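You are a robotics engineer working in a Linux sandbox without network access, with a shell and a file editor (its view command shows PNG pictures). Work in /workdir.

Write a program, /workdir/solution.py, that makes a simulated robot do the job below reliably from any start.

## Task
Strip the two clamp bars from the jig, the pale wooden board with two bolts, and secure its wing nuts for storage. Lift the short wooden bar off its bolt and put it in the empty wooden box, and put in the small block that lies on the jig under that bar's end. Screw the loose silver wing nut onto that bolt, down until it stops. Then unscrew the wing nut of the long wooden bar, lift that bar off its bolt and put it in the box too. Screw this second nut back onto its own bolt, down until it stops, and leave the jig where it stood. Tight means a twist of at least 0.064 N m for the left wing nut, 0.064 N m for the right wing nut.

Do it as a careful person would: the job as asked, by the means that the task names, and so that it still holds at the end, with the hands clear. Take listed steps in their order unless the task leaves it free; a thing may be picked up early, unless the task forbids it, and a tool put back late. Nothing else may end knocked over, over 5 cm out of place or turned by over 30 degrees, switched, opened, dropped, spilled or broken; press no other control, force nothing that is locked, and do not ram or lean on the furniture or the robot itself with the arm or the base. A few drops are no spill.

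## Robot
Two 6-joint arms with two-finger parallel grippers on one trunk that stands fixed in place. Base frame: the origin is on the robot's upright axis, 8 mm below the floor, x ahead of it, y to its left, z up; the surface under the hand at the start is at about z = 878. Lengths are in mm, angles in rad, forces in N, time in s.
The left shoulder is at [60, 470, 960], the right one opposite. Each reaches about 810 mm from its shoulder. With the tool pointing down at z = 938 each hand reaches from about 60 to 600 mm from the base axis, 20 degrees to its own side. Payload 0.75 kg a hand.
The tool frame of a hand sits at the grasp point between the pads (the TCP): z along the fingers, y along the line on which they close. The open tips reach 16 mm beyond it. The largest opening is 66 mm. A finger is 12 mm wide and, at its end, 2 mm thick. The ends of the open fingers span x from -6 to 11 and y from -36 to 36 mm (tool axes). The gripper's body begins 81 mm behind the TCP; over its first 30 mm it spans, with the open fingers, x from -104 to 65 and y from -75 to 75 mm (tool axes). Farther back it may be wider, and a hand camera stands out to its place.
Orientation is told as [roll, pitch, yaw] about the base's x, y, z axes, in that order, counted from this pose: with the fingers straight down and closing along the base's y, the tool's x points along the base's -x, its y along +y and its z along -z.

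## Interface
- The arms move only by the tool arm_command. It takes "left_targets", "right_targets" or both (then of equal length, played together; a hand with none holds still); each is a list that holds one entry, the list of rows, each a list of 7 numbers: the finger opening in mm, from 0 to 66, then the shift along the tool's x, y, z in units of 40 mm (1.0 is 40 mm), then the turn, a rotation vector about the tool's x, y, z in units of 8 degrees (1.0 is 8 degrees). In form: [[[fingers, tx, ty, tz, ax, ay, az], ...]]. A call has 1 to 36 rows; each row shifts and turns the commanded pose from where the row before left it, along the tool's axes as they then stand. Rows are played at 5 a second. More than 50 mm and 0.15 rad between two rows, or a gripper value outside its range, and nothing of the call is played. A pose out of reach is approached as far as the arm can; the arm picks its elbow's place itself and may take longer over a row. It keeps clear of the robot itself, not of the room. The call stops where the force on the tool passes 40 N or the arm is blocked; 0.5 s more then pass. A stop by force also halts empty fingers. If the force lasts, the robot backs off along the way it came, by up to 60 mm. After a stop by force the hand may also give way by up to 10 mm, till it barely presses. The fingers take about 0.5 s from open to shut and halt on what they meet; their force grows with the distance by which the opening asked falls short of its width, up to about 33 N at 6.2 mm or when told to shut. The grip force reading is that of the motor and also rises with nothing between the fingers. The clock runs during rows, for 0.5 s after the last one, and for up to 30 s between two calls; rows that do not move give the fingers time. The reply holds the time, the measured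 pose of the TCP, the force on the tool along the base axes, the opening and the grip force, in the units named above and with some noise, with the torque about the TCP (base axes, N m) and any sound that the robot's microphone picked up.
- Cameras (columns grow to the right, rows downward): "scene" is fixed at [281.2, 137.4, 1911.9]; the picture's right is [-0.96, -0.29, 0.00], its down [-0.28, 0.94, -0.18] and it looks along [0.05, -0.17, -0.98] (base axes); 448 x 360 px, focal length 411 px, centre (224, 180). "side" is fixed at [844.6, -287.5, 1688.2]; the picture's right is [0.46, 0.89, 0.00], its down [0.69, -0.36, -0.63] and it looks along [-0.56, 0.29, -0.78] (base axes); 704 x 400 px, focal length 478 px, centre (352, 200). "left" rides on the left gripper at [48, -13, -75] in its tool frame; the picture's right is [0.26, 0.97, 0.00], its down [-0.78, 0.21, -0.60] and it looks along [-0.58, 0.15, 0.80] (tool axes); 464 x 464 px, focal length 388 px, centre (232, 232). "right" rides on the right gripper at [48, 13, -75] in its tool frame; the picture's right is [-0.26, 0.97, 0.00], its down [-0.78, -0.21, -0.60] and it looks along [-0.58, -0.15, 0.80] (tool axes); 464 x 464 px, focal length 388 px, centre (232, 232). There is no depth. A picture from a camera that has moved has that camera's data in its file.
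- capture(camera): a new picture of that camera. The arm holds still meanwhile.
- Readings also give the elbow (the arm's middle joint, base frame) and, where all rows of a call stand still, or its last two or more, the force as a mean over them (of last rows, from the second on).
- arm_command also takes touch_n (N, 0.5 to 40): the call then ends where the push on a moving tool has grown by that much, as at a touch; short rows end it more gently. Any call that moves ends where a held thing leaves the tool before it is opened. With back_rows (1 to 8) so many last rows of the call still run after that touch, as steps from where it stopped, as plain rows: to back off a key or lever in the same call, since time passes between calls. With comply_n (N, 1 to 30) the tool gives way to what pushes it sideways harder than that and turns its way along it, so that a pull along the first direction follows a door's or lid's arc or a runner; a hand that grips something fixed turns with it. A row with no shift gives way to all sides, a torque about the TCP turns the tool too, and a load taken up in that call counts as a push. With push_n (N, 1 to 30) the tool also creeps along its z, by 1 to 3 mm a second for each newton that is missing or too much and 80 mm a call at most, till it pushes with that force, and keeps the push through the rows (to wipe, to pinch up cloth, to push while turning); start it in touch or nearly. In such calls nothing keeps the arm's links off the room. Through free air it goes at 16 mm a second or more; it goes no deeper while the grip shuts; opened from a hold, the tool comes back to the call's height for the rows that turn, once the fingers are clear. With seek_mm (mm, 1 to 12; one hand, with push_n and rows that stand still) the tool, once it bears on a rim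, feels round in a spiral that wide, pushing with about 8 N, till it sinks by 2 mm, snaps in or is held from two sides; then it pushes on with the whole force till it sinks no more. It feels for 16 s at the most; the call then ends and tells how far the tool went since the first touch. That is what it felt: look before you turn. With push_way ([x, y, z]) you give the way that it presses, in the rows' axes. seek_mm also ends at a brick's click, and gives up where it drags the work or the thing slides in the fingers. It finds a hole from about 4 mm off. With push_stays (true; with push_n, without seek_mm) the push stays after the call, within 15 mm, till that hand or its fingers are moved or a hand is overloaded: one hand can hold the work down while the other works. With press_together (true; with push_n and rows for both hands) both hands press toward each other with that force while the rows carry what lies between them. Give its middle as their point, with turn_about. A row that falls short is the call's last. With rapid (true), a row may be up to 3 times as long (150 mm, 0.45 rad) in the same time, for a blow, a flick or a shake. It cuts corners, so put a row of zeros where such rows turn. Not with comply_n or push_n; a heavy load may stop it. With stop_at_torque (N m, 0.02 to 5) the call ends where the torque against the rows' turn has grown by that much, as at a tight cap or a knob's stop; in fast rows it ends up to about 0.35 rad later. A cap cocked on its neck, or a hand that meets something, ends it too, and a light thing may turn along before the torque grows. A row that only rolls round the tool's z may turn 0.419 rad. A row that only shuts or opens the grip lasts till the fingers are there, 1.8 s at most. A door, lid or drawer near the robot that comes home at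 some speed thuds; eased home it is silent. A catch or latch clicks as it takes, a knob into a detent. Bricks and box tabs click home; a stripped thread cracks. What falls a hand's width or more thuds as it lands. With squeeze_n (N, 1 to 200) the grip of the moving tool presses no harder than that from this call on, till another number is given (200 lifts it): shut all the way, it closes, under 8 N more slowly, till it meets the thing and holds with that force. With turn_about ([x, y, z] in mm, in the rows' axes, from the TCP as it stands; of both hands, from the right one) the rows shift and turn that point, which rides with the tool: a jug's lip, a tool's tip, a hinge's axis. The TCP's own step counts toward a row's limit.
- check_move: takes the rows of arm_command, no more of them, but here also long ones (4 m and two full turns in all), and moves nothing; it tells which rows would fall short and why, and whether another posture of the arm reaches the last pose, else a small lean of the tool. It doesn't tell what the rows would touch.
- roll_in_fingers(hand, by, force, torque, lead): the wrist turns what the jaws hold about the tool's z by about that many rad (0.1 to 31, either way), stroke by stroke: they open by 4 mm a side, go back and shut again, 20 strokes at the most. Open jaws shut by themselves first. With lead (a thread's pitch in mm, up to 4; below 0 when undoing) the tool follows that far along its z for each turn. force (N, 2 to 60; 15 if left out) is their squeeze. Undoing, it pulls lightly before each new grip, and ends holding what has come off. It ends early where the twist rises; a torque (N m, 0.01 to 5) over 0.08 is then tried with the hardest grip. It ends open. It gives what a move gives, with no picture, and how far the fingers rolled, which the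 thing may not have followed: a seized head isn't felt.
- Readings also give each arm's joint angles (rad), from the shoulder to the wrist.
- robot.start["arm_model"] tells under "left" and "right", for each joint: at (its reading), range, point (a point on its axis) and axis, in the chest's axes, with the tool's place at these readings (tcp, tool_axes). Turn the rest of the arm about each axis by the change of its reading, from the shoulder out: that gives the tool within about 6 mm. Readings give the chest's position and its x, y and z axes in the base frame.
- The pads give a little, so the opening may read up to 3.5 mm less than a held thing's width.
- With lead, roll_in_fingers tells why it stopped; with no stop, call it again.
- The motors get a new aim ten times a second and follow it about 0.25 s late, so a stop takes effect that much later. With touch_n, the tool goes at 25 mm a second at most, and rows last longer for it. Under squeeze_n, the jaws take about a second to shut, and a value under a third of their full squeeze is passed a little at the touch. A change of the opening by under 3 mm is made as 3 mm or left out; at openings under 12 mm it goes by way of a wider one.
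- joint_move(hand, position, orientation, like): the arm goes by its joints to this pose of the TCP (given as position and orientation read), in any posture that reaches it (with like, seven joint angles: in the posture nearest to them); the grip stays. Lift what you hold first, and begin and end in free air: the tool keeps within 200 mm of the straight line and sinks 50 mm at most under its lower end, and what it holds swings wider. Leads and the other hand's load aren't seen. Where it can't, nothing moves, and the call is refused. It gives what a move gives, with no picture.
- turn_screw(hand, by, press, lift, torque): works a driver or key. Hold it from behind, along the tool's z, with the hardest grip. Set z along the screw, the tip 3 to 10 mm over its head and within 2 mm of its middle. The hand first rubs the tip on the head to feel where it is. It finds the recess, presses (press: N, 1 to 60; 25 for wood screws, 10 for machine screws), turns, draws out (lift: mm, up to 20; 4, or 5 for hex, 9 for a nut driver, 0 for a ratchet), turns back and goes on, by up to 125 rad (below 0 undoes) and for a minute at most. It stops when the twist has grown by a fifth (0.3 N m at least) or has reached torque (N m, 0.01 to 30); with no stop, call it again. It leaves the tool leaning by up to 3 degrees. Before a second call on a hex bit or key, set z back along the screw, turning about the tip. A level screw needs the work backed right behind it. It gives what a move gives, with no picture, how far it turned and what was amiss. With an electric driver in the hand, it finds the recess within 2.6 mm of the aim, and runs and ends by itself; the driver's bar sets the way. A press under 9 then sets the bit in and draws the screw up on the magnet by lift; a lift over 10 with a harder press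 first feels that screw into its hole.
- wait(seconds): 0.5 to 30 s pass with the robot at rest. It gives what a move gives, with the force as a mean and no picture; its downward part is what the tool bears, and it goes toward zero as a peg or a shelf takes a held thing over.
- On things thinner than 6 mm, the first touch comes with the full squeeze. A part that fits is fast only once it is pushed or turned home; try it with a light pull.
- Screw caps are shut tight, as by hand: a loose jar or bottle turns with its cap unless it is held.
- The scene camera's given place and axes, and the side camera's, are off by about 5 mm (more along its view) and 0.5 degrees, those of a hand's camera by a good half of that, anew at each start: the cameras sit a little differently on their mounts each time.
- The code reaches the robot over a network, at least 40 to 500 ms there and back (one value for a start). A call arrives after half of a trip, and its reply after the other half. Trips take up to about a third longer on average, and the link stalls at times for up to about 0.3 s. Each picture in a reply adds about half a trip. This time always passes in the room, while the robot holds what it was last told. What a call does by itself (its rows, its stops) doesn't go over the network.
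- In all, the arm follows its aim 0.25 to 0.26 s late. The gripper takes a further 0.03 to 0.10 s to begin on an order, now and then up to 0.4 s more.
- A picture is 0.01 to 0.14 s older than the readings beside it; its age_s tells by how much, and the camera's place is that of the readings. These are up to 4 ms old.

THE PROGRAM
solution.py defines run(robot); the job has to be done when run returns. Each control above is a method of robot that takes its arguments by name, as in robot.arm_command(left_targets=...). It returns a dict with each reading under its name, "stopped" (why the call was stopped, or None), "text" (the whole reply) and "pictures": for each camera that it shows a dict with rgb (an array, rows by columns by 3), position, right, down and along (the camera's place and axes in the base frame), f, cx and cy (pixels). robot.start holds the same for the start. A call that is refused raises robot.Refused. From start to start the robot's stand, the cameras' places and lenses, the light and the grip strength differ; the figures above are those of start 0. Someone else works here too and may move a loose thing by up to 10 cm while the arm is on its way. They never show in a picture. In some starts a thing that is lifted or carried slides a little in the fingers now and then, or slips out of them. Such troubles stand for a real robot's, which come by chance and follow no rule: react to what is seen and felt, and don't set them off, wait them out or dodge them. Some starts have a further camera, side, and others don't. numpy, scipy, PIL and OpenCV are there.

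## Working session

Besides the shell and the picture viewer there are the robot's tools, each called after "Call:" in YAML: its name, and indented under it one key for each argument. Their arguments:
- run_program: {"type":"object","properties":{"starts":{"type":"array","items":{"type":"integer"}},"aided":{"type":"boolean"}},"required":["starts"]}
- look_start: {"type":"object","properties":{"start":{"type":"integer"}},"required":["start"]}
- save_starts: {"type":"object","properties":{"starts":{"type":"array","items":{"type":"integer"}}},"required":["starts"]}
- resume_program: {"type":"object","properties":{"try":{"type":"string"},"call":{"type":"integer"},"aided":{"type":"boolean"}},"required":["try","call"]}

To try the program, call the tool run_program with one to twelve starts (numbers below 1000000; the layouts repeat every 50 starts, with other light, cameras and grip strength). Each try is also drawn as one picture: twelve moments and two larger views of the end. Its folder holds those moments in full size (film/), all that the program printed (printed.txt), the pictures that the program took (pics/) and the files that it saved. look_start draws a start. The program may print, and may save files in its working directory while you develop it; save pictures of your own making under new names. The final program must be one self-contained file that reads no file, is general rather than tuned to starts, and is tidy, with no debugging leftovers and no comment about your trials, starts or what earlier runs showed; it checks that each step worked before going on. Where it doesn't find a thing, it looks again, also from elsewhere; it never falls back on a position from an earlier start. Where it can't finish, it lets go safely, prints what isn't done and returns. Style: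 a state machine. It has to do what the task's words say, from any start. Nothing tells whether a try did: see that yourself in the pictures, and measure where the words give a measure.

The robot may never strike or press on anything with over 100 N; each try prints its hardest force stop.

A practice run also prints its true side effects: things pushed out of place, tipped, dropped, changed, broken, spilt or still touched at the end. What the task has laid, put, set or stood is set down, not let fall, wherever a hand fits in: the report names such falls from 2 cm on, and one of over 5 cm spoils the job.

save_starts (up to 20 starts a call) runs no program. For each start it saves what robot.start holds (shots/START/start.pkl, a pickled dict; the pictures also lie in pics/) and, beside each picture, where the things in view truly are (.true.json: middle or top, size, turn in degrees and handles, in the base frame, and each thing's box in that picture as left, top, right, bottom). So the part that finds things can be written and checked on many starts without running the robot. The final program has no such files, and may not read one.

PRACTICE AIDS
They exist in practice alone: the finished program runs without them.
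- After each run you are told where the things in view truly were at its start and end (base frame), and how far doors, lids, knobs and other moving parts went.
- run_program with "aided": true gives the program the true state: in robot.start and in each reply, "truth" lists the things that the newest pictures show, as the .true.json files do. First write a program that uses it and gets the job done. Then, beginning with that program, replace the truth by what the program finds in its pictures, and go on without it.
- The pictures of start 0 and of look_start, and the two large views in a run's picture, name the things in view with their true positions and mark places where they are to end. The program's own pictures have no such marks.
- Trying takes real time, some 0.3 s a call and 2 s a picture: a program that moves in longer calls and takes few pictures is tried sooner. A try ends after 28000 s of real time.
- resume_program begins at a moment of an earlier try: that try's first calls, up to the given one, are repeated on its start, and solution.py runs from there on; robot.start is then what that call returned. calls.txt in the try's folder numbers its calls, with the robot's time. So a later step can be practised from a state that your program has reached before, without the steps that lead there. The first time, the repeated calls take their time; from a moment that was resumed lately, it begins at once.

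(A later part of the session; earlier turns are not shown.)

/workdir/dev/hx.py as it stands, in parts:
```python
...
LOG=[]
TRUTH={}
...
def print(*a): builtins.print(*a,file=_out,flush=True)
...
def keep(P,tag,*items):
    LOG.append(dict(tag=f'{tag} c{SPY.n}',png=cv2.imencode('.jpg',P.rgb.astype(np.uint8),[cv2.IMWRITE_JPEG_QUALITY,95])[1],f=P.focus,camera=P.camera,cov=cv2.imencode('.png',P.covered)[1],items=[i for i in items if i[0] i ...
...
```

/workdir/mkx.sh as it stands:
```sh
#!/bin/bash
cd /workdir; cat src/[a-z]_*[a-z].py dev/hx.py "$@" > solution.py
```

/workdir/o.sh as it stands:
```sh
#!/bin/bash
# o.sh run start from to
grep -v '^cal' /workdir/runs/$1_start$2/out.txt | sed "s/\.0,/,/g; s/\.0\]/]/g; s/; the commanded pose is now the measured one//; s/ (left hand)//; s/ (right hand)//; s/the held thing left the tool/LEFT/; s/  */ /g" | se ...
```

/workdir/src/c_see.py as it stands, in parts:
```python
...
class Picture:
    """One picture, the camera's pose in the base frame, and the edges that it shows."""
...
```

```bash
cd /workdir; cat src/g_nuts.py src/h_job.py; cat dev/hx.py dev/dbg.py dev/x8.py dev/x9.py dev/vw.py
```

```text
# ---------------------------------------------------------------- turning the nuts

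SPIN = 2.75                 # how far the tool is turned each way at the most
WOUND = ROLL_LIMIT - np.pi / 2      # the spin near which a stroke begins
CLEAR_OF_WINGS = 50.0       # the opening for turning back
DEEP, SHALLOW = 10.0, 20.0  # how far beyond the TCP a gripped nut's underside may lie
THREAD_TOP, THREAD_END = 54.0, 12.0     # the heights between which a nut runs
PRESS, HARD_PRESS = 4.0, 8.0    # how far the aim is put below a gripped nut, to keep the jig from turning
TIGHT = 0.12                # N m


def bolt_stretch(arm, jig, side):
    """How far an arm must stretch to turn a nut at the top of a bolt."""
    return arm.stretch(arm.upright(apply(jig, BOLTS[side] + UP * (THREAD_TOP + SHALLOW)), axis=jig[:3, 2]))


def work_place(bench, arms, side):
    """The arm that works a bolt, and where the jig must stand for it: at home, unless that is out of reach."""
    plans = [(np.hypot(x, y) + 15 * bool(x or y) + 4 * max(bolt_stretch(arm, jig, side) - FULL_REACH + 2, 0), arm, jig)
             for x in np.arange(0, -43, -7.0) for y in np.arange(-20, 71, 10.0) for arm in arms
             for jig in [pose(bench.table[:3, :2] @ (x, y)) @ bench.home]]
    return min(plans, key=lambda plan: plan[0] + bolt_stretch(plan[1], plan[2], side) / 100)[1:]


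class Turner:
    """Works one nut along one bolt, holding it by the tips of its wings."""

    def __init__(self, porter, side):
        self.porter, self.bench, self.side = porter, porter.bench, side
        self.nut = self.bench.nuts[side]
        self.arm, self.jig_place = work_place(self.bench, porter.arms, side)

    @property
    def height(self):
        return self.bench.height(self.nut)

    def station(self, height, spin, offset=np.zeros(3)):
        """The tool's pose along the bolt, with the point at this offset from the TCP at a height on its axis."""
        seat = self.bench.bolt(self.side, height)
        tool = self.arm.upright(seat[:3, 3], spin, seat[:3, 2]) @ pose(-offset)
        return self.arm.leaned(tool, apply(tool, UP * 12), FULL_REACH)

    def look(self, doubt=1.0):
        for _ in range(2):
            if self.bench.see_nut_on_bolt(self.arm.look(), self.nut, doubt):
                return
            doubt = max(doubt, 3.0)
        raise Missing(self.nut, f"the {self.nut.name} is not where it should be on its bolt")

    def approach(self):
        """Brings the open fingers down round the bolt, to just above the nut."""
        self.porter.use(self.arm)
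        if np.linalg.norm(self.arm.tool[:3, 3] - self.nut.middle) > 25:
            self.porter.travel(self.station(BOLT_HEIGHT + 35, 0.0))
            self.arm.grip(CLEAR_OF_WINGS)
            self.porter.go(self.station(self.height + 42, 0.0), pace=15.0)
        self.look(2.0)

    def centre(self, depth, least=DEEP, most=SHALLOW + 1):
        """Brings the tool's axis onto the nut's, and the nut to a depth in the hand unless it is within limits."""
        arm = self.arm
        base = apply(inverse(arm.tool), self.nut.pose[:3, 3])
        slant = np.linalg.norm((arm.tool - self.station(self.height + base[2], arm.spin))[:3, 2])
        if not least < base[2] < most or np.hypot(*base[:2]) > 6 or slant > 0.03:
            above = self.station(self.height + depth + 9, arm.spin)
            arm.move(above, CLEAR_OF_WINGS, pace=15.0)
            arm.settle(above, 2.5, 5.0, 2)
            arm.lower(self.station(self.height + depth, arm.spin))
        elif np.hypot(*apply(inverse(arm.tool), self.nut.middle)[:2]) > 2.0:
            arm.trim(self.nut.middle, base[2] - 8)

    def grasp(self, way):
        """Turns the open fingers back to the wings' tips, and shuts them. Tells whether they hold the tips."""
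        arm = self.arm
        tips = arm.spin + heading(inverse(arm.tool) @ self.nut.pose) + np.pi / 2
        angle = wrap(tips + way * WOUND, np.pi) - way * WOUND - arm.spin
        if abs(angle) > 0.08:
            arm.send(arm.roll_rows(angle, CLEAR_OF_WINGS))
        arm.grip(0)
        if arm.opening < 22:
            arm.grip(CLEAR_OF_WINGS)
            return False
        return True

    def stroke(self, way, press=PRESS, rate=0.41, most=np.pi):
        """Turns the nut by up to half a turn: down for way 1, up for way -1.

        Tells how far it went and why it was cut short, if it was.
        """
        arm = self.arm
        if not self.grasp(way):
            return 0.0, "missed"
        before, lead = arm.spin, PITCH / (2 * np.pi)
        angle = way * min(most, np.pi if way * before < SPIN - np.pi else np.pi / 2 - way * before)
        arm.send([arm.dip_row(press, 0)])
        stopped = arm.send(arm.roll_rows(angle, 0, angle * lead, rate), **({"stop_at_torque": TIGHT} if way > 0 else {}))
        angle = arm.spin - before
        self.nut.pose = self.nut.pose @ flat_pose(0, 0, -angle * lead, -angle)
        arm.send([arm.dip_row(0 if stopped else -press, CLEAR_OF_WINGS)]
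                 + (arm.roll_rows(-way * np.pi, CLEAR_OF_WINGS) if way * arm.spin > np.pi - ROLL_LIMIT else []))
        return abs(angle), stopped

    def run_to(self, goal):
        """Spins the nut along the free part of the thread."""
        way, heights = np.sign(self.height - goal), [self.height]
        while way * (self.height - goal) > 0:
            self.centre(16 - 2 * way)
            for _ in range(2 if way * (self.height - goal) > PITCH else 1):
                if self.stroke(way)[1]:
                    break
            self.look()
            heights.append(self.height)
            if len(heights) > 8 and way * (heights[-9] - self.height) < 2 * PITCH:
                raise Setback(f"the {self.nut.name} does not follow the thread")

    def tighten(self):
        """Turns the nut until it stops, and once more to be sure of that."""
        stops = 0
        for _ in range(16):
            self.centre(15)
            angle, stopped = self.stroke(1, HARD_PRESS, 0.09, 1.6)
            stops = stops * (angle < 0.6) + 1 if "torque" in (stopped or "") else 0
            self.look()
            if stops == 2:
                return
        raise Setback(f"the {self.nut.name} does not come to a stop")

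    def loosen(self):
        """Breaks the nut free while pressing the jig down."""
        self.centre(17)
        self.stroke(-1, HARD_PRESS, 0.1, 0.7)
        self.look()

    def take_off(self):
        """Turns the nut out of the last of the thread, and lifts it away."""
        arm, bench, nut = self.arm, self.bench, self.nut
        for _ in range(8):
            self.centre(SHALLOW + 1, SHALLOW - 2, SHALLOW + 4)
            if self.grasp(-1):
                held = inverse(arm.tool) @ nut.pose
                arm.send(arm.roll_rows(-SPIN - arm.spin, 0))
                down = arm.tool
                arm.move(arm.leaned(pose(bench.jig[:3, 2] * 14) @ down, reach=FULL_REACH), pace=5.0)
                nut.pose, nut.held = arm.tool @ held, held
                if bench.jig_stays(arm.look(), self.side):
                    self.porter.load, nut.bolt = nut, None
                    self.porter.check_load()
                    return
                arm.lower(down, 2.0)
                nut.pose, nut.held = arm.tool @ held, None
                arm.send([[CLEAR_OF_WINGS] + [0] * 6] + arm.roll_rows(np.pi, CLEAR_OF_WINGS))
            self.look()
        raise Setback(f"the {nut.name} does not come off")

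    def put_on(self):
        """Fetches the loose nut, sets it on the bolt and starts it on the thread."""
        arm, bench, nut, porter = self.arm, self.bench, self.nut, self.porter
        porter.take(nut, lambda hand, grip: 0.0 if hand is arm and grip.lean == 0 else NEVER)
        porter.travel(self.station(THREAD_TOP + 20, -SPIN, nut.held[:3, 3]))
        above = self.station(THREAD_TOP + 15, -SPIN, nut.held[:3, 3])
        arm.move(above, pace=10.0)
        arm.settle(above, 2.0, 4.0, 3)
        porter.check_load()
        picture = arm.look()
        if not bench.see_held(picture, nut, arm.tool) or np.hypot(*nut.held[:2, 2]) > 0.1 or abs(nut.held[0, 3]) > 3:
            raise Setback(f"the {nut.name} sits askew in the hand")
        if not bench.see_jig(picture, self.side, 9.0):
            raise Setback(f"the {self.side} bolt is not where it should be")
        arm.lower(self.station(THREAD_TOP + 5, -SPIN, nut.held[:3, 3]), 0.5)
        porter.check_load()
        arm.lower(self.station(THREAD_TOP - 1, -SPIN, nut.held[:3, 3]), 5.0)
        arm.send([arm.dip_row(2, 0)] + arm.roll_rows(SPIN - arm.spin, 0, 1.2, 0.3))
        nut.bolt, nut.pose = self.side, bench.bolt(self.side, THREAD_TOP - 1)
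        porter.load = nut.held = None
        arm.send([arm.dip_row(-2, CLEAR_OF_WINGS)] + arm.roll_rows(-np.pi, CLEAR_OF_WINGS))
        self.look()

# ---------------------------------------------------------------- the job

TABLE_HEIGHT = 872.0        # roughly; the pictures tell it better
BOX_SLOTS = {"short bar": (17, -48), "block": (18, 66), "long bar": (-17, 18)}
TRIES = 5


class State(Enum):
    SURVEY = "find the jig, the bars and the box"
    STOW_SHORT_BAR = "put the short bar in the box"
    STOW_BLOCK = "put the block in the box"
    START_RIGHT_NUT = "start the loose nut on its bolt"
    TIGHTEN_RIGHT_NUT = "screw the loose nut down"
    FREE_LEFT_NUT = "unscrew the long bar's nut"
    STOW_LONG_BAR = "put the long bar in the box"
    START_LEFT_NUT = "start the second nut on its bolt"
    TIGHTEN_LEFT_NUT = "screw the second nut down"
    RESTORE_JIG = "leave the jig where it stood"
    DONE = "done"

    @property
    def following(self):
        return list(State)[list(State).index(self) + 1]


class Job:
    """The state machine. A state's action returns once its step is seen to have worked, or raises a Setback."""

    def __init__(self, robot):
        self.robot = robot
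        self.bench = bench = Bench()
        self.porter = Porter(bench, [Arm(robot, "left"), Arm(robot, "right")])
        self.actions = {
            State.SURVEY: self.survey,
            State.STOW_SHORT_BAR: lambda: self.stow(bench.short_bar),
            State.STOW_BLOCK: lambda: self.stow(bench.block),
            State.START_RIGHT_NUT: lambda: self.start_nut("right"),
            State.TIGHTEN_RIGHT_NUT: lambda: self.tighten_nut("right"),
            State.FREE_LEFT_NUT: lambda: self.free_nut("left"),
            State.STOW_LONG_BAR: lambda: self.stow(bench.long_bar),
            State.START_LEFT_NUT: lambda: self.start_nut("left"),
            State.TIGHTEN_LEFT_NUT: lambda: self.tighten_nut("left"),
            State.RESTORE_JIG: self.restore_jig,
        }

    def run(self):
        state, setbacks = State.SURVEY, Counter()
        while state is not State.DONE and setbacks[state] < TRIES:
            try:
                self.let_go()
                self.actions[state]()
                state = state.following
            except (Setback, self.robot.Refused) as trouble:
                print(f"setback while trying to {state.value}: {trouble}")
                setbacks[state] += 1
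                if isinstance(trouble, Missing):
                    trouble.thing.missing = True
        self.let_go()
        self.porter.use(None)
        while state is not State.DONE:
            print("not done:", state.value)
            state = state.following

    def let_go(self):
        """Sets down whatever a hand still holds."""
        if self.porter.load:
            self.porter.set_aside()

    def survey(self):
        bench, porter = self.bench, self.porter
        for arm in porter.arms:
            arm.move(arm.parked)
        picture = Picture(self.robot.capture(camera="scene")["pictures"]["scene"])
        jig = bench.find_board(picture, TABLE_HEIGHT)
        if jig is None:
            raise Setback("the jig is not to be seen")
        bench.table = flat_pose(*jig[:2, 3], jig[2, 3] - BOARD_ON_TABLE[2, 3], heading(jig))
        bench.home = bench.jig = jig = bench.on_table(jig)
        boxes = bench.find_box(picture)
        for arm in porter.arms[::-1]:
            porter.use(arm)
            for point, distance, slant in ((0, 0, 0), 420, 0.0), ((-10, -80, 0), 270, 0.3):
                picture = porter.view(apply(jig, point), distance, heading(jig) - arm.mirror * slant)
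                if not (arm.calibrate_mount(picture) and arm.calibrate_joints(picture, JIG_SHAPE, jig)):
                    raise Setback(f"the {arm.side} hand does not see the jig")
            if arm.side == "right" and not any(self.see_box(box) for box in boxes):
                raise Setback("the box is not to be seen")
        if not all(bench.see_bar_on_bolt(picture, bar) for bar in (bench.long_bar, bench.short_bar)):
            raise Setback("the bars are not to be seen on their bolts")
        ends = apply(bench.short_bar.pose, [(-30, 0, 0), (30, 0, 0)])
        bench.block.pose = bench.resting(ends[[np.argmax(ends[:, 2] - bench.ground(ends))]], 0.0)[0]
        bench.nuts["left"].pose = bench.bolt("left", BOLT_HEIGHT / 2)
        bench.block.missing = bench.nuts["right"].missing = True

    def see_box(self, guess):
        self.porter.use(self.porter.arms[1])
        picture = self.porter.view(apply(guess, (0, -40, 60)), 340, heading(self.bench.table) + np.pi / 2)
        return self.bench.see_box(picture, guess, 25) or self.bench.see_box(picture, guess, 110)

    def check_jig(self, side):
        bench, porter = self.bench, self.porter
        point = bench.bolt(side)[:3, 3]
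        porter.use(porter.nearest_arm(point))
        for distance, reach in (270, 21), (400, 60):
            if bench.see_jig(porter.view(point, distance, heading(bench.jig) - porter.arm.mirror * 0.3), side, reach):
                return
        raise Setback("the jig is not where it was")

    def locate(self, thing):
        if thing.missing and thing.home_bolt and not thing.is_nut:
            thing.bolt = thing.home_bolt
            picture = self.porter.view(self.bench.bolt(thing.bolt)[:3, 3], 270)
            thing.missing = not self.bench.see_bar_on_bolt(picture, thing)
        if thing.missing:
            self.porter.find(thing, self.bench.bolt("right")[:3, 3] if thing.pose is None else thing.middle)
            thing.missing = False

    def bring_jig(self, goal, side, shift=15.0, angle=0.12):
        """Sees to it that the jig stands at a pose, within this shift and angle."""
        for _ in range(5):
            self.check_jig(side)
            miss = step_between(self.bench.bolt(side), goal @ pose(BOLTS[side]))
            if np.hypot(*miss[:2]) < shift and abs(miss[5]) < angle:
                return
            self.porter.slide_jig(goal)
        raise Setback("the jig does not stay where it is slid")

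    def set_up(self, side):
        """Has the jig stand where a hand can work this bolt."""
        turner = Turner(self.porter, side)
        far = bolt_stretch(turner.arm, self.bench.jig, side) > FULL_REACH + 8
        self.bring_jig(turner.jig_place, side, 6.0 if far else 20.0)
        return turner

    def stow(self, thing):
        self.set_up(thing.home_bolt or "right")
        self.locate(thing)
        self.porter.stow(thing, BOX_SLOTS[thing.name])

    def start_nut(self, side):
        turner = self.set_up(side)
        self.locate(turner.nut)
        turner.put_on()
        turner.run_to(THREAD_TOP - 4)

    def tighten_nut(self, side):
        turner = Turner(self.porter, side)
        turner.approach()
        turner.run_to(THREAD_END + 2.5)
        turner.tighten()

    def free_nut(self, side):
        turner = self.set_up(side)
        turner.approach()
        turner.loosen()
        turner.run_to(THREAD_TOP - 1)
        turner.take_off()
        self.porter.set_aside()

    def restore_jig(self):
        self.bring_jig(self.bench.home, "left", 4.0, 0.025)


def run(robot):
    Job(robot).run()

# ---- dev helpers
import pickle, time, traceback, builtins
np.set_printoptions(suppress=True,linewidth=200,precision=1)
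LOG=[]
TRUTH={}
_out=open('out.txt','w')
def print(*a): builtins.print(*a,file=_out,flush=True)
class Spy:
    def __init__(s,r): s.r=r; s.start=r.start; s.Refused=r.Refused; s.n=0; s.t=0; s.note(r.start); s.first=dict(TRUTH); globals()['SPY']=s
    def note(s,rep):
        s.t=rep.get('t',s.t)
        for t in rep.get('truth',[]):
            if 'centre' in t and (t['name']!='heel block' or 'heel block' not in TRUTH and t['size'][0]==36 or 'heel block' in TRUTH and np.linalg.norm(np.subtract(t['centre'],TRUTH['heel block']['centre']))<280): TRUTH[t['name']]=t
    def __getattr__(s,k):
        def f(**kw):
            rep=getattr(s.r,k)(**kw); s.n+=1; s.note(rep)
            ex=[l for l in rep['text'].split('\n') if not l.startswith(('left_','right_','chest','t:','left joints','right joints','stops so far'))] if k!='capture' else []
            if ex and 'torque grew' not in ex[0]: print('  !',s.n,s.t,ex)
            return rep
        return f
def tr(*names): return ' | '.join(f"{n[:7]} {TRUTH[n]['centre']} y{TRUTH[n]['yaw']:.0f} t{TRUTH[n]['tilt']}" for n in names if n in TRUTH)
def jigd():
    if not TRUTH: return ''
    Q,Q0=TRUTH['small parts jig'],SPY.first['small parts jig']; d=np.subtract(Q['centre'],Q0['centre']); return f"jig {d[0]:.0f},{d[1]:.0f},{d[2]:.0f} y{Q['yaw']-Q0['yaw']:.0f} t{Q['tilt']}"
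def keep(P,tag,*items):
    LOG.append(dict(tag=f'{tag} c{SPY.n}',png=cv2.imencode('.jpg',P.rgb.astype(np.uint8),[cv2.IMWRITE_JPEG_QUALITY,95])[1],f=P.focus,camera=P.camera,cov=cv2.imencode('.png',P.covered)[1],items=[i for i in items if i[0] is not None],truth=dict(TRUTH))); return len(LOG)-1
def dump(): pickle.dump(LOG,open('log.pkl','wb'))
def fs(F): return f'm{F.merit:.2f} s{F.support:.2f} v{F.seen:.2f}'
IDS={(427, 135): 0, (412, 243): 1, (431, 151): 2, (339, 175): 3, (402, 142): 4, (404, 145): 5, (402, 138): 6, (462, 198): 7, (423, 152): 8, (423, 157): 9, (445, 187): 10, (378, 121): 11, (390, 153): 12, (388, 162): 13, (458, 142): 14, (549, 72): 15, (408, 75): 16, (388, 231): 17, (383, 88): 18, (391, 120): 19, (511, 206): 20, (380, 175): 21, (394, 172): 22, (508, 95): 23, (426, 149): 24, (376, 122): 25, (413, 98): 26, (363, 135): 27, (428, 218): 28, (389, 149): 29, (388, 236): 30, (382, 197): 31, (393, 133): 32, (397, 159): 33, (384, 176): 34, (491, 80): 35, (441, 151): 36, (382, 126): 37, (399, 91): 38, (369, 126): 39, (416, 184): 40, (387, 146): 41, (393, 211): 42, (385, 185): 43, (414, 138): 44, (395, 138): 45, (388, 232): 46, (379, 180): 47, (392, 112): 48, (407, 120): 49}
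def layout(): 
    c=SPY.first['small parts jig']['centre']; return IDS[min(IDS,key=lambda k:abs(k[0]-c[0])+abs(k[1]-c[1]))]
SW=[]
_sweep=sweep
def sweep(*a,**k):
    r=_sweep(*a,**k); SW.append(fs(r[0]) if r else '-'); return r
def sw():
    r=' ; '.join(SW); SW.clear(); return r
def run(robot):
    try: main(Spy(robot))
    except Exception: print(traceback.format_exc()[-700:])
    dump()
# ---- debug wrappers round the real job
TN={'short bar':'short hold-down bar','long bar':'long hold-down bar','block':'heel block','right wing nut':'right wing nut','left wing nut':'left wing nut'}
KIND={'short bar':'short','long bar':'long','block':'block'}
def hook(cls,name,after=None,before=None):
    f=getattr(cls,name)
    def g(*a,**k):
        if before: before(*a,**k)
        r=f(*a,**k)
        if after: after(r,*a,**k)
        return r
    setattr(cls,name,g)
T0=time.time()
def T(): return f'{SPY.n}/{SPY.t:.0f}'
def jigT():
    Q=TRUTH['small parts jig']; y=np.radians(Q['yaw']+90); y=wrap(y,np.pi); R=turn(UP*y)@BOARD_ON_TABLE[:3,:3]; return pose(np.array(Q['centre'])-R@[0,0,18.],R)
def err(b,th):
    if not TRUTH or TN[th.name] not in TRUTH or th.pose is None: return ''
    t=TRUTH[TN[th.name]]; d=apply(WORLD[0],th.middle)-t['centre']; return f"e{d[0]:.0f},{d[1]:.0f},{d[2]:.0f} t{t['tilt']}"
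WORLD=[np.eye(4)]
def kp(P,tag,b,*ths): return keep(P,tag,(b.jig,'jig'),*[(t.pose,KIND.get(t.name,'nut')) for t in ths])
def a_cal(r,arm,P,so,J):
    if TRUTH: WORLD[0]=jigT()@inverse(J)
    print('cal',keep(P,'cal',(J,'jig')),arm.side,r,np.degrees(arm.errors[:6]),arm.errors[6:])
hook(Arm,'calibrate_joints',a_cal)
for _n in('see_bar_on_bolt','see_again','see_lying'):
    hook(Bench,_n,lambda r,b,P,th,*a,_n=_n:print(' ',kp(P,_n,b,th),_n[4:],th.name,'' if r else 'NO',sw(),err(b,th)))
FITS=[None]
hook(Fit,'polish',lambda r,*a,**k:FITS.__setitem__(0,r))
hook(Bench,'see_held',lambda r,b,P,th,tool:print(' ',kp(P,'held',b,th),'held','' if r else 'NO',fs(FITS[0]),th.held[:3,3],f'{np.degrees(th.held[0,2]):.0f}',err(b,th)))
hook(Bench,'see_box',lambda r,b,P,g,reach:print(' ',keep(P,'box',(b.box if r else g,'box')),'box','' if r else 'NO',sw(),apply(WORLD[0]@b.box,(0,0,30))-TRUTH['kit box']['centre'] if r and TRUTH else ''))
def a_jig(r,b,P,side,reach=0.,through=None):
    if through is None: print(' ',kp(P,'jig',b),'jig','' if r else 'NO',sw(),drift(b),jigd())
hook(Bench,'see_jig',a_jig)
def drift(b): d=step_between(b.home,b.jig); return f'({d[0]:.0f},{d[1]:.0f},{d[2]:.1f} y{np.degrees(d[5]):.0f})'
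hook(Bench,'jig_stays',lambda r,b,P,side:print(' ',keep(P,'stays',(FITS[0].pose@pose(-BOLTS[side]-UP*BOLT_HEIGHT),'jig')),'stays',r,fs(FITS[0]),f'{(FITS[0].pose-FITS[0].guess)[2,3]+4:.1f} nut {b.height(b.nuts[side]):.1f}',jigd()))
def nutT(n):
    if not TRUTH: return ''
    N,Q=TRUTH[n.name],TRUTH['small parts jig']; return f"T{apply(inverse(jigT()),N['centre'])[2]-8:.0f} r{int(N['yaw']-Q['yaw'])%360} t{N['tilt']}"
NL=dict(k=0,ev='',all=False,h=0)
hook(Arm,'lower',before=lambda *a,**k:NL.update(ev=NL['ev']+'L')); hook(Arm,'trim',before=lambda *a,**k:NL.update(ev=NL['ev']+'t'))
def a_nut(r,b,P,n,doubt=1.):
    NL['k']+=1; s=sw(); h=b.height(n); a=JOB.porter.arm
    if not r or NL['k']%8==0 or h>52.5 or h<13.5 or NL['all'] or abs(h-NL['h'])>2.5 or abs(heading(b.jig)-NL['y'])>.05:
        print(' ',kp(P,'nut',b,n),T(),'' if r else 'NO '+s,f"h{NL['h']:.1f}>{h:.1f}",nutT(n),apply(inverse(a.tool),n.pose[:3,3]),NL['ev'][-8:],jigd() or drift(b)); NL['ev']=''
hook(Bench,'see_nut_on_bolt',a_nut,lambda b,P,n,d=1.:NL.update(h=b.height(n),y=heading(b.jig)))
hook(Porter,'pick',lambda r,p,arm,g:print(T(),'picked',g.thing.name,arm.side[0],g.lean,arm.opening,g.thing.held[:3,3],jigd()))
def b_rel(p):
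    th=p.load; t=TRUTH.get(TN[th.name],{}); NL['z']=t.get('centre',[0,0,0])[2]; NL['th']=th
def a_rel(r,p):
    th=NL['th']; t=TRUTH.get(TN[th.name],{}); print(T(),'released; fell',NL['z']-t.get('centre',[0,0,0])[2],f'believed {p.bench.headroom(apply(th.pose,th.underside)):.1f}',err(p.bench,th),jigd())
hook(Porter,'release',a_rel,b_rel)
for _n in('stow','start_nut','tighten_nut','free_nut','restore_jig'):
    hook(Job,_n,before=lambda j,x=None,_n=_n:print('==',T(),f'real {time.time()-T0:.0f} cpu {time.process_time():.0f}',_n,getattr(x,'name',x)))
hook(Porter,'slide_jig',lambda r,p,g:print(T(),'slid to',step_between(p.bench.home,g)[[0,1,5]],jigd()))
def a_stroke(r,t,way,press=PRESS,*a):
    if r[1] or press>PRESS: print('   stroke',T(),f'{r[0]:.2f}',(r[1] or '')[-28:],'tw',NL.get('tw'))
hook(Turner,'stroke',a_stroke)
def a_send(r,a,rows,**k):
    if rows[-1][0]==0: NL['tw']=(NL.get('tw',[])+[f'{a.twist:.2f}/{a.force[2]:.0f}/{a.opening}'])[-3:]
hook(Arm,'send',a_send)
def main(robot):
    global JOB
    JOB=Job(robot); JOB.run(); print('END',T(),jigd())
TRIES=2
def tighten_exp(self):
    stops=0; y0=heading(self.bench.jig)
    for _ in range(16):
        self.centre(15); angle,stopped=self.stroke(1,HARD_PRESS,.09,1.6 if self.height>13.3 else .8); self.look()
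        stops+='torque' in (stopped or '')
        if stops==3 or abs(heading(self.bench.jig)-y0)>.25: break
Turner.tighten=tighten_exp
TRIES=3
DATA=[]
def stroke_x(self,way,Z,press,flange,tag):
    a,b,n=self.arm,self.bench,self.nut; ev=''
    base=apply(inverse(a.tool),n.pose[:3,3]); off=UP*Z
    slant=np.linalg.norm((a.tool-self.station(self.height,a.spin,off))[:3,2])
    if abs(base[2]-Z)>3.5 or np.hypot(*base[:2])>6 or slant>.035:
        ev='L' if abs(base[2]-Z)>3.5 else 'S' if slant>.035 else 'X'
        above=self.station(self.height+9,a.spin,off); a.move(above,50,pace=15.); a.settle(above,2.5,5.,2); a.lower(self.station(self.height,a.spin,off))
    elif np.hypot(*apply(inverse(a.tool),n.middle)[:2])>1.8: a.trim(n.middle,base[2]-8); ev='t'
    tips=a.spin+heading(inverse(a.tool)@n.pose)+np.pi/2*(not flange); c=-way*1.33
    ang=c+wrap(tips-c,np.pi)-a.spin
    if abs(ang)>.06: a.send(a.roll_rows(ang,50))
    d=dict(tag=tag,way=way,ev=ev,p0=apply(inverse(a.tool),n.pose[:3,3]),jig0=b.jig,tool0=a.tool,q0=a.joints,h0=self.height,slant=slant,lean=np.linalg.norm(a.tool[:3,2]+b.jig[:3,2]))
    a.grip(0); d['o0']=a.opening; d['tool1']=a.tool; d['f0']=a.force
    if a.opening<(13 if flange else 23): print('MISS',tag,d['p0'],a.opening); a.grip(50); self.look(); return
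    angle=way*np.pi if way*a.spin<=SPIN-np.pi else way*np.pi/2-a.spin
    if press: a.send([a.dip_row(press,0)])
    d['f1']=a.force; d['tool2']=a.tool
    a.send(a.roll_rows(angle,0,max(angle,0)*PITCH/2/np.pi)); d['o1']=a.opening; d['f2']=a.force; d['tool3']=a.tool; d['tilt']=TRUTH['small parts jig']['tilt']
    a.send([a.dip_row(-press,50)]+a.roll_rows(-way*np.pi,50)); self.turned(angle); self.look()
    d.update(jig1=b.jig,tool4=a.tool,q1=a.joints,p1=apply(inverse(a.tool),n.pose[:3,3]),h1=self.height); DATA.append(d); pickle.dump(DATA,open('data.pkl','wb'))
VAR=dict(shallow=(19,0,0),deep=(11,0,0),shallowP=(19,4,0),deepP=(11,4,0),flange=(9,0,1))
def run_to_x(self,goal):
    while self.height>goal: stroke_x(self,1,17,4,0,'start')
Turner.run_to=run_to_x
def tn(job,side):
    t=Turner(job.porter,side); names=list(VAR); k=layout()%5; names=names[k:]+names[:k]; NL['k']=.5
    for way in(1,-1):
        for v in names:
            for i in range(11): stroke_x(t,way,*VAR[v],v)
            print(way,v,T(),jigd())
    raise SystemError('done')
Job.tighten_nut=tn
from eng import *
def logs(run,s): return pickle.load(open(glob.glob(f'/workdir/runs/{run}_start{s}/log.pkl')[0],'rb'))
def topic(x):
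    rgb=x['rgb'] if 'rgb' in x else cv2.imdecode(x['png'],1)
    P=Picture(dict(rgb=rgb,f=x['f'],cx=rgb.shape[1]/2,cy=rgb.shape[0]/2,right=[1,0,0],down=[0,1,0],along=[0,0,1],position=[0,0,0])); P.camera=x['camera']; P.covered=x['covered'] if 'covered' in x else cv2.imdecode(x['cov'],0); return P
SH=dict(jig=JIG_SHAPE,nut=NUT_SHAPE+[NUT_BORE],box=BOX_SHAPE,short=slab(SHORT_BAR_SIZE),long=slab(LONG_BAR_SIZE),block=slab(BLOCK_SIZE))
if __name__=='__main__':
    ims=[]; cols=int(sys.argv[1]); sc=float(sys.argv[2])
    for a in sys.argv[3:]:
        run,s,sel=a.split(':'); L=logs(run,s)
        for i in (range(len(L)) if sel=='' else eval(f'list(np.r_[{sel.replace("~",":")}])')):
            x=L[i]; im=show(topic(x),[(T,SH[k]) for T,k in x['items']],text=f'{s}:{i%len(L)} {x["tag"]}'); im=cv2.copyMakeBorder(im,0,464,0,464,0); ims.append(im[:464,:464])
    mont(ims,'/tmp/a.png',cols,sc)
```

```bash
cd /workdir; ls runs | tail -12; ls runs/019_start30 runs/019_start30/film; sed -n 360,384p runs/019_start30/calls.txt | cut -c1-220; ./o.sh 019 30 45 90 150
```

```text
017_start3
017_start30
018_start0
018_start11
018_start3
018_start30
019_start0
019_start11
019_start15
019_start3
019_start30
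019_start35
runs/019_start30:
calls.txt
film
film.png
log.pkl
out.txt
pics
printed.txt
solution.py

runs/019_start30/film:
00_0s.png
01_36s.png
02_83s.png
03_120s.png
04_172s.png
05_275s.png
06_382s.png
07_585s.png
08_686s.png
09_803s.png
10_990s.png
11_1134s.png
360 588.2 s arm_command
361 590.9 s arm_command
362 593.3 s arm_command
363 594.5 s arm_command
364 595.4 s arm_command
365 597.6 s arm_command
366 600.1 s arm_command
367 600.2 s capture
368 602.8 s arm_command
369 603.6 s arm_command
370 607.0 s arm_command
371 609.5 s arm_command
372 610.3 s arm_command
373 611.6 s arm_command
374 612.4 s arm_command
375 616.7 s arm_command
376 619.1 s arm_command
377 619.2 s capture
378 622.3 s arm_command
379 623.2 s arm_command
380 627.0 s arm_command
381 629.4 s arm_command
382 630.3 s arm_command
383 631.5 s arm_command
384 632.4 s arm_command
 34 held m0.39 s0.65 v0.85 [ 1.9 -0.2 17.1] 0 e-2,0,2 t5
 35 jig m0.18 s0.92 v0.28 (-1,-1,-0.1 y0) jig 1,-1,0 y1 t5
 36 155/249 h53.0>53.1 T53 r310 t5 [-2.4 -0.1 18. ] LLLLtLtL jig 0,0,0 y1 t5
== 194/307 real 362 cpu 28 tighten_nut right
 37 214/341 h47.2>47.5 T47 r30 t5 [ 0.2 0.2 16.2] ttLtt jig -3,-3,0 y1 t5
 38 292/472 h37.0>37.2 T37 r45 t5 [ 0.4 -0.8 18.2] L jig -4,-3,0 y2 t5
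 39 367/600 h26.4>26.4 T27 r62 t5 [ 0.4 0.3 19.4] jig -5,-5,0 y2 t5
 40 407/676 h21.6>21.6 T21 r108 t5 [ 1.4 0.9 16.5] jig 20,-10,0 y-9 t5
 41 437/732 h18.4>18.3 T18 r237 t5 [ 0.1 -0.1 16.2] jig 30,-11,0 y-13 t5
 42 447/751 h17.1>17.3 T16 r249 t5 [-0.2 1.2 16.1] jig 30,-12,0 y-14 t5
 stroke 478/813 1.58 tw ['0.01/2/26.4', '0.02/11/25.4', '-0.17/4/24.7']
 stroke 484/828 1.58 tw ['0.03/0/26.4', '-0.05/11/25.9', '-0.19/9/25.0']
 43 485/828 h13.5>13.4 T13 r283 t5 [-1.5 1.2 15.8] jig 30,-13,0 y-14 t5
 stroke 490/842 1.58 tw ['-0.03/0/26.9', '0.01/12/25.7', '-0.12/4/24.7']
 44 491/842 h13.1>13.0 T13 r197 t5 [-0.8 0.4 15.6] jig 31,-13,0 y-13 t5
 stroke 496/852 0.78 tw ['-0.05/-0/26.6', '-0.05/12/25.9', '-0.14/4/25.2']
 45 497/852 h12.9>13.3 T13 r157 t5 [-1.1 -0.6 14. ] jig 32,-13,0 y-13 t5
 stroke 501/866 1.59 tw ['-0.01/-1/26.2', '0.09/13/25.4', '-0.13/10/25.0']
 46 502/866 h13.0>12.8 T13 r70 t5 [-0.3 -0.6 15.9] jig 32,-13,0 y-13 t5
 stroke 507/876 0.78 tw ['0.00/-1/26.9', '-0.00/13/25.9', '-0.14/11/25.4']
 47 508/876 h12.6>12.7 T13 r28 t5 [-0.8 -1.9 13. ] jig 31,-13,0 y-13 t5
 stroke 513/884 0.42 pose is now the measured one tw ['-0.04/2/26.4', '0.07/12/25.4', '0.17/2/25.2']
 48 514/884 h12.6>12.7 T12 r5 t5 [-0.5 0.1 10.6] t jig 31,-14,0 y-13 t5
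 stroke 518/894 0.78 tw ['0.07/3/25.2', '-0.03/8/25.2', '-0.21/6/24.7']
 49 519/894 h12.5>12.2 T11 r323 t5 [-1.9 -0.4 13.7] jig 31,-14,0 y-13 t5
 stroke 525/905 0.80 tw ['0.02/-0/26.2', '-0.02/13/25.7', '-0.09/1/23.8']
 50 526/905 h12.0>12.0 T12 r297 t5 [-1.9 1.2 15.1] t jig 33,-14,0 y-13 t5
 stroke 537/919 0.05 pose is now the measured one tw ['-0.08/3/25.2', '-0.04/8/25.2', '0.16/1/25.0']
 51 538/919 h12.0>12.1 T11 r300 t5 [-0.3 -0. 10.5] Lt jig 33,-14,0 y-14 t5
 stroke 542/925 0.11 pose is now the measured one tw ['-0.00/3/25.2', '-0.02/12/25.2', '0.11/1/24.7']
 52 543/925 h12.1>12.3 T11 r300 t5 [ 0.2 -0.1 9.8] jig 35,-14,0 y-15 t5
== 543/925 real 1110 cpu 82 free_nut left
 53 jig m0.24 s0.96 v0.33 (34,-14,0.1 y-15) jig 35,-14,0 y-15 t5
 54 jig m0.12 s0.96 v0.16 (34,-14,-0.1 y-15) jig 35,-14,0 y-15 t5
557/947 slid to [0. 0. 0.] jig 14,-3,0 y-19 t5
 55 jig m0.19 s0.92 v0.30 (13,-4,-0.1 y-19) jig 14,-3,0 y-19 t5
 56 jig m0.12 s0.96 v0.16 (13,-4,-0.1 y-19) jig 14,-3,0 y-19 t5
572/968 slid to [0. 0. 0.] jig 11,-3,0 y-19 t5
 57 jig m0.23 s0.97 v0.31 (10,-4,0.2 y-20) jig 11,-3,0 y-19 t5
 58 jig m0.08 s0.95 v0.13 (11,-3,-0.1 y-20) jig 11,-3,0 y-19 t5
586/987 slid to [0. 0. 0.] jig 11,-2,0 y-20 t5
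 59 jig m0.24 s0.97 v0.32 (10,-3,0.2 y-20) jig 11,-2,0 y-20 t5
 60 jig m0.08 s0.95 v0.13 (10,-2,-0.2 y-20) jig 11,-2,0 y-20 t5
599/1006 slid to [0. 0. 0.] jig 11,-2,0 y-20 t5
 61 jig m0.24 s0.97 v0.33 (10,-3,0.1 y-20) jig 11,-2,0 y-20 t5
 62 jig m0.12 s0.91 v0.16 (9,-2,0.4 y-20) jig 11,-2,0 y-20 t5
```

```bash
cd /workdir; ./o.sh 019 35 30 75 150; ls runs/019_start30/pics | head -100 | tail -30
```

```text
 24 lying right wing nut NO m0.27 s0.33 v1.00 
 25 lying right wing nut m0.37 s0.54 v1.00 e-5,3,-0 t0
 26 again right wing nut m0.40 s0.57 v1.00 e-4,2,0 t0
 27 again right wing nut m0.40 s0.64 v1.00 e-5,2,0 t0
 28 again right wing nut m0.43 s0.54 v1.00 e-5,2,-0 t0
113/188 picked right wing nut r 0.0 28.1 [-0.4 0. 18.4] jig -1,0,0 y0 t5
 29 held m0.42 s0.63 v0.88 [-1.4 0.1 19.7] -1 e-1,-1,-1 t7
 30 jig m0.11 s0.76 v0.18 (-1,-1,-0.5 y0) jig -1,0,0 y0 t5
 31 126/212 h53.0>52.8 T53 r249 t5 [ 1.4 0.5 22.5] LLttLttL jig -1,0,0 y0 t5
 ! 128 216.6 ['stopped in row 4: the force on the tool passed its limit at 40 N (the readings are from after the stop)']
== 144/240 real 276 cpu 25 tighten_nut right
 32 182/305 h44.9>45.4 T46 r144 t5 [ 0. -0.2 14.2] Lt jig -1,3,0 y0 t5
 33 256/434 h34.9>35.6 T37 r153 t5 [-0.7 -0.7 13.7] jig -1,3,0 y1 t5
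 ! 305 521.4 ['stopped in row 4: the force on the tool passed its limit at 40 N (the readings are from after the stop)']
 ! 329 558.9 ['stopped in row 3: the force on the tool passed its limit at 40 N (the readings are from after the stop)']
 34 340/576 h26.1>25.8 T27 r167 t5 [ 0.7 -0.5 16.8] LttLt jig 1,11,0 y1 t5
 35 350/594 h24.6>24.4 T24 r186 t5 [ 1.2 -0.9 16.2] jig 21,5,0 y-9 t5
 36 360/614 h23.2>23.3 T23 r217 t5 [ 0.3 -1.8 16.3] jig 60,-22,0 y-30 t5
 stroke 379/648 0.00 missed tw ['-0.00/1/23.8', '-0.17/-5/22.9', '-0.01/3/0.0']
 37 380/648 NO m0.06 s0.14 v1.00 ; m-0.00 s0.12 v0.16 ; m0.03 s0.31 v0.16 h21.8>21.8 T21 r63 t5 [-1.1 0.2 14. ] tt jig 42,-48,0 y-40 t5
 38 381/648 NO m0.06 s0.15 v1.00 ; m-0.00 s0.12 v0.16 ; m0.03 s0.31 v0.16 h21.8>21.8 T21 r63 t5 [-1.1 0.2 13.9] jig 42,-48,0 y-40 t5
setback while trying to screw the loose nut down: the right wing nut is not where it should be on its bolt
== 381/648 real 758 cpu 64 tighten_nut right
 39 382/648 NO m0.06 s0.19 v1.00 ; m0.01 s0.24 v0.17 ; m0.02 s0.13 v0.16 h21.8>21.8 T21 r63 t5 [-1.1 0.2 13.9] jig 42,-48,0 y-40 t5
 40 383/648 NO m0.06 s0.15 v1.00 ; m-0.00 s0.10 v0.18 ; m0.03 s0.28 v0.17 h21.8>21.8 T21 r63 t5 [-1.1 0.2 13.9] jig 42,-48,0 y-40 t5
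setback while trying to screw the loose nut down: the right wing nut is not where it should be on its bolt
not done: screw the loose nut down
not done: unscrew the long bar's nut
not done: put the long bar in the box
not done: start the second nut on its bolt
not done: screw the second nut down
not done: leave the jig where it stood
END 385/669 jig 42,-48,0 y-40 t5
160_left.json
160_left.png
165_left.json
165_left.png
175_left.json
175_left.png
186_left.json
186_left.png
197_left.json
197_left.png
207_left.json
207_left.png
215_left.json
215_left.png
229_left.json
229_left.png
230_left.json
230_left.png
240_left.json
240_left.png
250_left.json
250_left.png
260_left.json
260_left.png
271_left.json
271_left.png
281_left.json
281_left.png
292_left.json
292_left.png
```

View /workdir/runs/019_start30/film/09_803s.png

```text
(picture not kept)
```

```bash
cd /workdir; cat > dev/x10.py <<'EOF'
def main(robot):
    def cmd(rows,**k):
        rows=(np.array(rows,float)/np.r_[1,[40]*3,[np.radians(8)]*3]).tolist()
        return robot.arm_command(left_targets=[rows],**k)
    def st(r):
        Q=TRUTH['small parts jig']; return f"{Q['yaw']:.1f}/{Q['tilt']}/{Q['centre'][2]} m{r['left_moment'][2]:.2f} f{r['left_wrist_force'][2]:.0f}"
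    r=robot.capture(camera='left'); print(TRUTH['small parts jig'],TRUTH['right wing nut'])
    for s in range(14):
        o=[]
        r=cmd([[0]+[0]*6]*2,squeeze_n=200); o.append(f"{r['left_opening']} z{r['left_position'][2]} q{r['left_joint angles'][6]:.2f} "+st(r))
        r=cmd([[0,0,0,4,0,0,0]]); o.append(st(r))
        for k in range(4):
            r=cmd([[0,0,0,.08,0,0,np.pi/8]]*2); o.append(st(r))
        r=cmd([[50,0,0,-4,0,0,0]]+[[50,0,0,0,0,0,-np.pi/8]]*8); o.append(st(r))
        N=TRUTH['right wing nut']; print(s,N['centre'],' | '.join(o))
EOF
./mkx.sh dev/x10.py
```

```text
(no output)
```

Call:
resume_program:
  try: "019_start30"
  call: 377
  aided: true

```text
start 30: the program ran to its end; ended at 745 s after 99 calls; force stops 0; side effects: jig was pushed out of place; hold down was dragged, not carried; picture: runs/020_start30/film.png
truly, at the start (base frame, mm): short hold-down bar middle [387.0, 101.0, 904.0], turned -25.0 degrees; kit box top [448.0, -90.0, 875.0], turned -84.0 degrees; heel block middle [404.0, 77.0, 894.0], turned -53.0 degrees; small parts jig middle [388.0, 236.0, 905.0], turned -84.0 degrees; long hold-down bar middle [384.0, 203.0, 892.0], turned -30.0 degrees; left wing nut middle [386.0, 201.0, 921.0], turned -84.0 degrees; right wing nut middle [307.0, -5.0, 878.0], turned -84.0 degrees; kit box middle [448.0, -90.0, 900.0], turned -84.0 degrees; pine offcut middle [599.0, -143.0, 878.0], turned -119.0 degrees; pine offcut middle [610.0, -187.0, 878.0], turned -2.0 degrees; pine offcut middle [606.0, -233.0, 878.0], turned -127.0 degrees
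truly, at the end (base frame, mm): short hold-down bar middle [460.0, -152.0, 881.0], turned -176.0 degrees; kit box top [448.0, -109.0, 875.0], turned -86.0 degrees; heel block middle [453.0, -49.0, 883.0], turned -85.0 degrees; small parts jig middle [448.0, 213.0, 905.0], turned -111.0 degrees; long hold-down bar middle [429.0, 185.0, 892.0], turned -57.0 degrees; right wing nut middle [383.0, 95.0, 910.0], turned 75.0 degrees; left wing nut middle [430.0, 182.0, 921.0], turned -111.0 degrees; kit box middle [448.0, -109.0, 900.0], turned -86.0 degrees; pine offcut middle [599.0, -143.0, 878.0], turned -119.0 degrees; table insert middle [726.0, 123.0, 865.0], turned -84.0 degrees; pine offcut middle [610.0, -187.0, 878.0], turned -2.0 degrees; pine offcut middle [606.0, -233.0, 878.0], turned -127.0 degrees; sanding block middle [635.0, -411.0, 885.0], turned -76.0 degrees; shortest gable log middle [825.0, 134.0, 880.0], turned -84.0 degrees
```

```bash
cd /workdir; cat runs/020_start30/out.txt | sed 's/\.0\b//g' | cut -c1-330
```

```text
{'name': 'small parts jig', 'centre': [383, 230, 905], 'size': [356, 185, 72], 'yaw': -82, 'tilt': 5, 'foot_top_z': [862, 948]} {'name': 'right wing nut', 'centre': [383, 96, 918], 'size': [30, 17, 16], 'yaw': -13, 'tilt': 5, 'foot_top_z': [909, 928]}
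0 [383, 96, 918] 28.1 z930.7 q2.41 -82/5/905 m0.01 f4 | -82/5/905 m0.02 f8 | -82/5/905 m0.15 f3 | -82/5/905 m0.16 f2 | -82/5/905 m0.13 f4 | -82/5/905 m0.18 f2 | -82/5/905 m-0.04 f2
1 [381, 98, 917] 26.6 z928.7 q2.41 -82/4/906 m0.01 f1 | -82/5/905 m0.00 f4 | -82/4/905 m0.17 f5 | -90/1/906 m0.12 f7 | -109/2/905 m0.15 f2 | -109/2/906 m0.18 f1 | -109/5/905 m0.05 f3
2 [383, 96, 917] 17.3 z925.3 q2.42 -109/4/905 m0.00 f-0 | -109/4/905 m0.03 f3 | -109/4/905 m0.18 f9 | -109/4/905 m0.11 f4 | -109/4/905 m0.12 f4 | -109/3/905 m0.10 f5 | -109/5/905 m-0.02 f2
3 [383, 96, 916] 17.3 z925.5 q2.41 -109/5/905 m-0.02 f1 | -109/5/905 m0.02 f5 | -109/4/905 m0.12 f8 | -109/4/905 m0.16 f10 | -109/4/905 m0.11 f0 | -109/4/905 m0.20 f2 | -109/5/905 m-0.03 f-1
4 [382, 95, 916] 17.5 z925 q2.41 -109/4/905 m-0.02 f0 | -109/4/905 m0.08 f3 | -109/4/905 m0.14 f5 | -109/4/905 m0.21 f11 | -109/4/905 m0.19 f7 | -109/4/905 m0.06 f6 | -109/5/905 m-0.01 f-2
5 [383, 96, 915] 17.5 z924.6 q2.41 -109/5/905 m0.04 f1 | -109/5/905 m0.04 f4 | -109/4/905 m0.14 f6 | -109/4/905 m0.09 f1 | -109/4/905 m0.09 f0 | -110/4/905 m0.18 f3 | -110/5/905 m-0.05 f-1
6 [384, 96, 914] 17.5 z924.3 q2.42 -110/5/905 m0.04 f0 | -110/5/905 m0.03 f11 | -110/4/905 m0.12 f10 | -110/4/905 m0.17 f7 | -110/4/905 m0.13 f10 | -110/4/905 m0.20 f6 | -110/5/905 m0.03 f5
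7 [383, 96, 914] 17.3 z924 q2.42 -110/5/905 m0.01 f5 | -110/5/905 m-0.06 f10 | -110/4/905 m0.14 f5 | -110/4/905 m0.12 f3 | -110/4/905 m0.08 f1 | -110/4/905 m0.14 f2 | -110/5/905 m-0.06 f-2
8 [384, 95, 913] 17.3 z923.6 q2.41 -110/5/905 m0.06 f2 | -110/5/905 m0.03 f5 | -110/4/905 m0.09 f6 | -110/4/905 m0.14 f2 | -110/4/905 m0.11 f5 | -110/4/905 m0.17 f5 | -110/5/905 m0.03 f2
9 [383, 95, 912] 17.3 z923.1 q2.41 -110/5/905 m0.03 f3 | -110/5/905 m0.03 f6 | -110/4/905 m0.14 f1 | -110/4/905 m0.15 f5 | -110/4/905 m0.13 f4 | -110/5/905 m0.16 f6 | -110/5/905 m-0.06 f-1
10 [383, 95, 912] 17 z922.3 q2.41 -110/5/905 m0.04 f2 | -110/5/905 m0.04 f6 | -110/4/905 m0.15 f4 | -110/4/905 m0.12 f3 | -110/4/905 m0.17 f4 | -110/4/905 m0.13 f3 | -110/5/905 m0.01 f2
11 [384, 95, 911] 16.6 z921.8 q2.41 -110/5/905 m0.05 f4 | -110/5/905 m0.06 f13 | -110/5/905 m0.09 f3 | -110/4/905 m0.17 f6 | -110/4/905 m0.12 f1 | -110/4/905 m0.15 f3 | -110/5/905 m-0.06 f4
12 [383, 96, 911] 15.1 z919.3 q2.42 -110/5/905 m-0.02 f1 | -110/4/905 m0.05 f8 | -110/4/905 m0.10 f4 | -110/4/905 m0.09 f2 | -111/4/905 m0.15 f2 | -111/3/905 m0.13 f5 | -111/5/905 m-0.04 f-0
13 [383, 95, 910] 15.4 z919 q2.41 -111/5/905 m0.10 f2 | -111/4/905 m0.11 f7 | -111/4/905 m0.06 f1 | -111/4/905 m0.11 f4 | -111/4/905 m0.09 f1 | -111/3/905 m0.13 f2 | -111/5/905 m-0.06 f0
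```

```bash
cd /workdir; cat > dev/x10.py <<'EOF'
def main(robot):
    def cmd(rows,**k):
        rows=(np.array(rows,float)/np.r_[1,[40]*3,[np.radians(8)]*3]).tolist()
        return robot.arm_command(left_targets=[rows],**k)
    def st(r):
        Q=TRUTH['small parts jig'];N=TRUTH['right wing nut'];L=TRUTH['left wing nut']
        keep(Picture(robot.capture(camera='left')['pictures']['left']),'x')
        print(len(LOG)-1,f"{Q['yaw']:.0f}/{Q['tilt']}/{Q['foot_top_z']} N{N['centre']} {N['yaw']} t{N['tilt']} L{L['centre'][2]} o{r['left_opening']} p{r['left_position']} m{r['left_moment']} f{r['left_wrist_force']}")
    r=robot.capture(camera='left')
    for s in range(3):
        r=cmd([[0]+[0]*6]*2,squeeze_n=200); st(r)
        r=cmd([[0,0,0,4,0,0,0]]); st(r)
        for k in range(4):
            r=cmd([[0,0,0,.08,0,0,np.pi/8]]*2); st(r)
        r=cmd([[50,0,0,-4,0,0,0]]+[[50,0,0,0,0,0,-np.pi/8]]*8); st(r)
EOF
./mkx.sh dev/x10.py
```

```text
(no output)
```

Call:
resume_program:
  try: "019_start30"
  call: 377
  aided: true

```text
start 30: the program ran to its end; ended at 651 s after 43 calls; force stops 0; side effects: hold down was dragged, not carried; picture: runs/021_start30/film.png
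truly, at the start (base frame, mm): short hold-down bar middle [387.0, 101.0, 904.0], turned -25.0 degrees; kit box top [448.0, -90.0, 875.0], turned -84.0 degrees; heel block middle [404.0, 77.0, 894.0], turned -53.0 degrees; small parts jig middle [388.0, 236.0, 905.0], turned -84.0 degrees; long hold-down bar middle [384.0, 203.0, 892.0], turned -30.0 degrees; left wing nut middle [386.0, 201.0, 921.0], turned -84.0 degrees; right wing nut middle [307.0, -5.0, 878.0], turned -84.0 degrees; kit box middle [448.0, -90.0, 900.0], turned -84.0 degrees; pine offcut middle [599.0, -143.0, 878.0], turned -119.0 degrees; pine offcut middle [610.0, -187.0, 878.0], turned -2.0 degrees; pine offcut middle [606.0, -233.0, 878.0], turned -127.0 degrees
truly, at the end (base frame, mm): short hold-down bar middle [463.0, -142.0, 881.0], turned -174.0 degrees; kit box top [449.0, -99.0, 875.0], turned -84.0 degrees; heel block middle [451.0, -39.0, 883.0], turned -84.0 degrees; small parts jig middle [431.0, 220.0, 905.0], turned -103.0 degrees; long hold-down bar middle [417.0, 190.0, 892.0], turned -50.0 degrees; right wing nut middle [383.0, 95.0, 917.0], turned -144.0 degrees; left wing nut middle [418.0, 188.0, 921.0], turned -103.0 degrees; kit box middle [449.0, -99.0, 900.0], turned -84.0 degrees; pine offcut middle [599.0, -143.0, 878.0], turned -119.0 degrees; table insert middle [726.0, 123.0, 865.0], turned -84.0 degrees; pine offcut middle [610.0, -187.0, 878.0], turned -2.0 degrees; pine offcut middle [606.0, -233.0, 878.0], turned -127.0 degrees; sanding block middle [635.0, -411.0, 885.0], turned -76.0 degrees; shortest gable log middle [825.0, 134.0, 880.0], turned -84.0 degrees
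```

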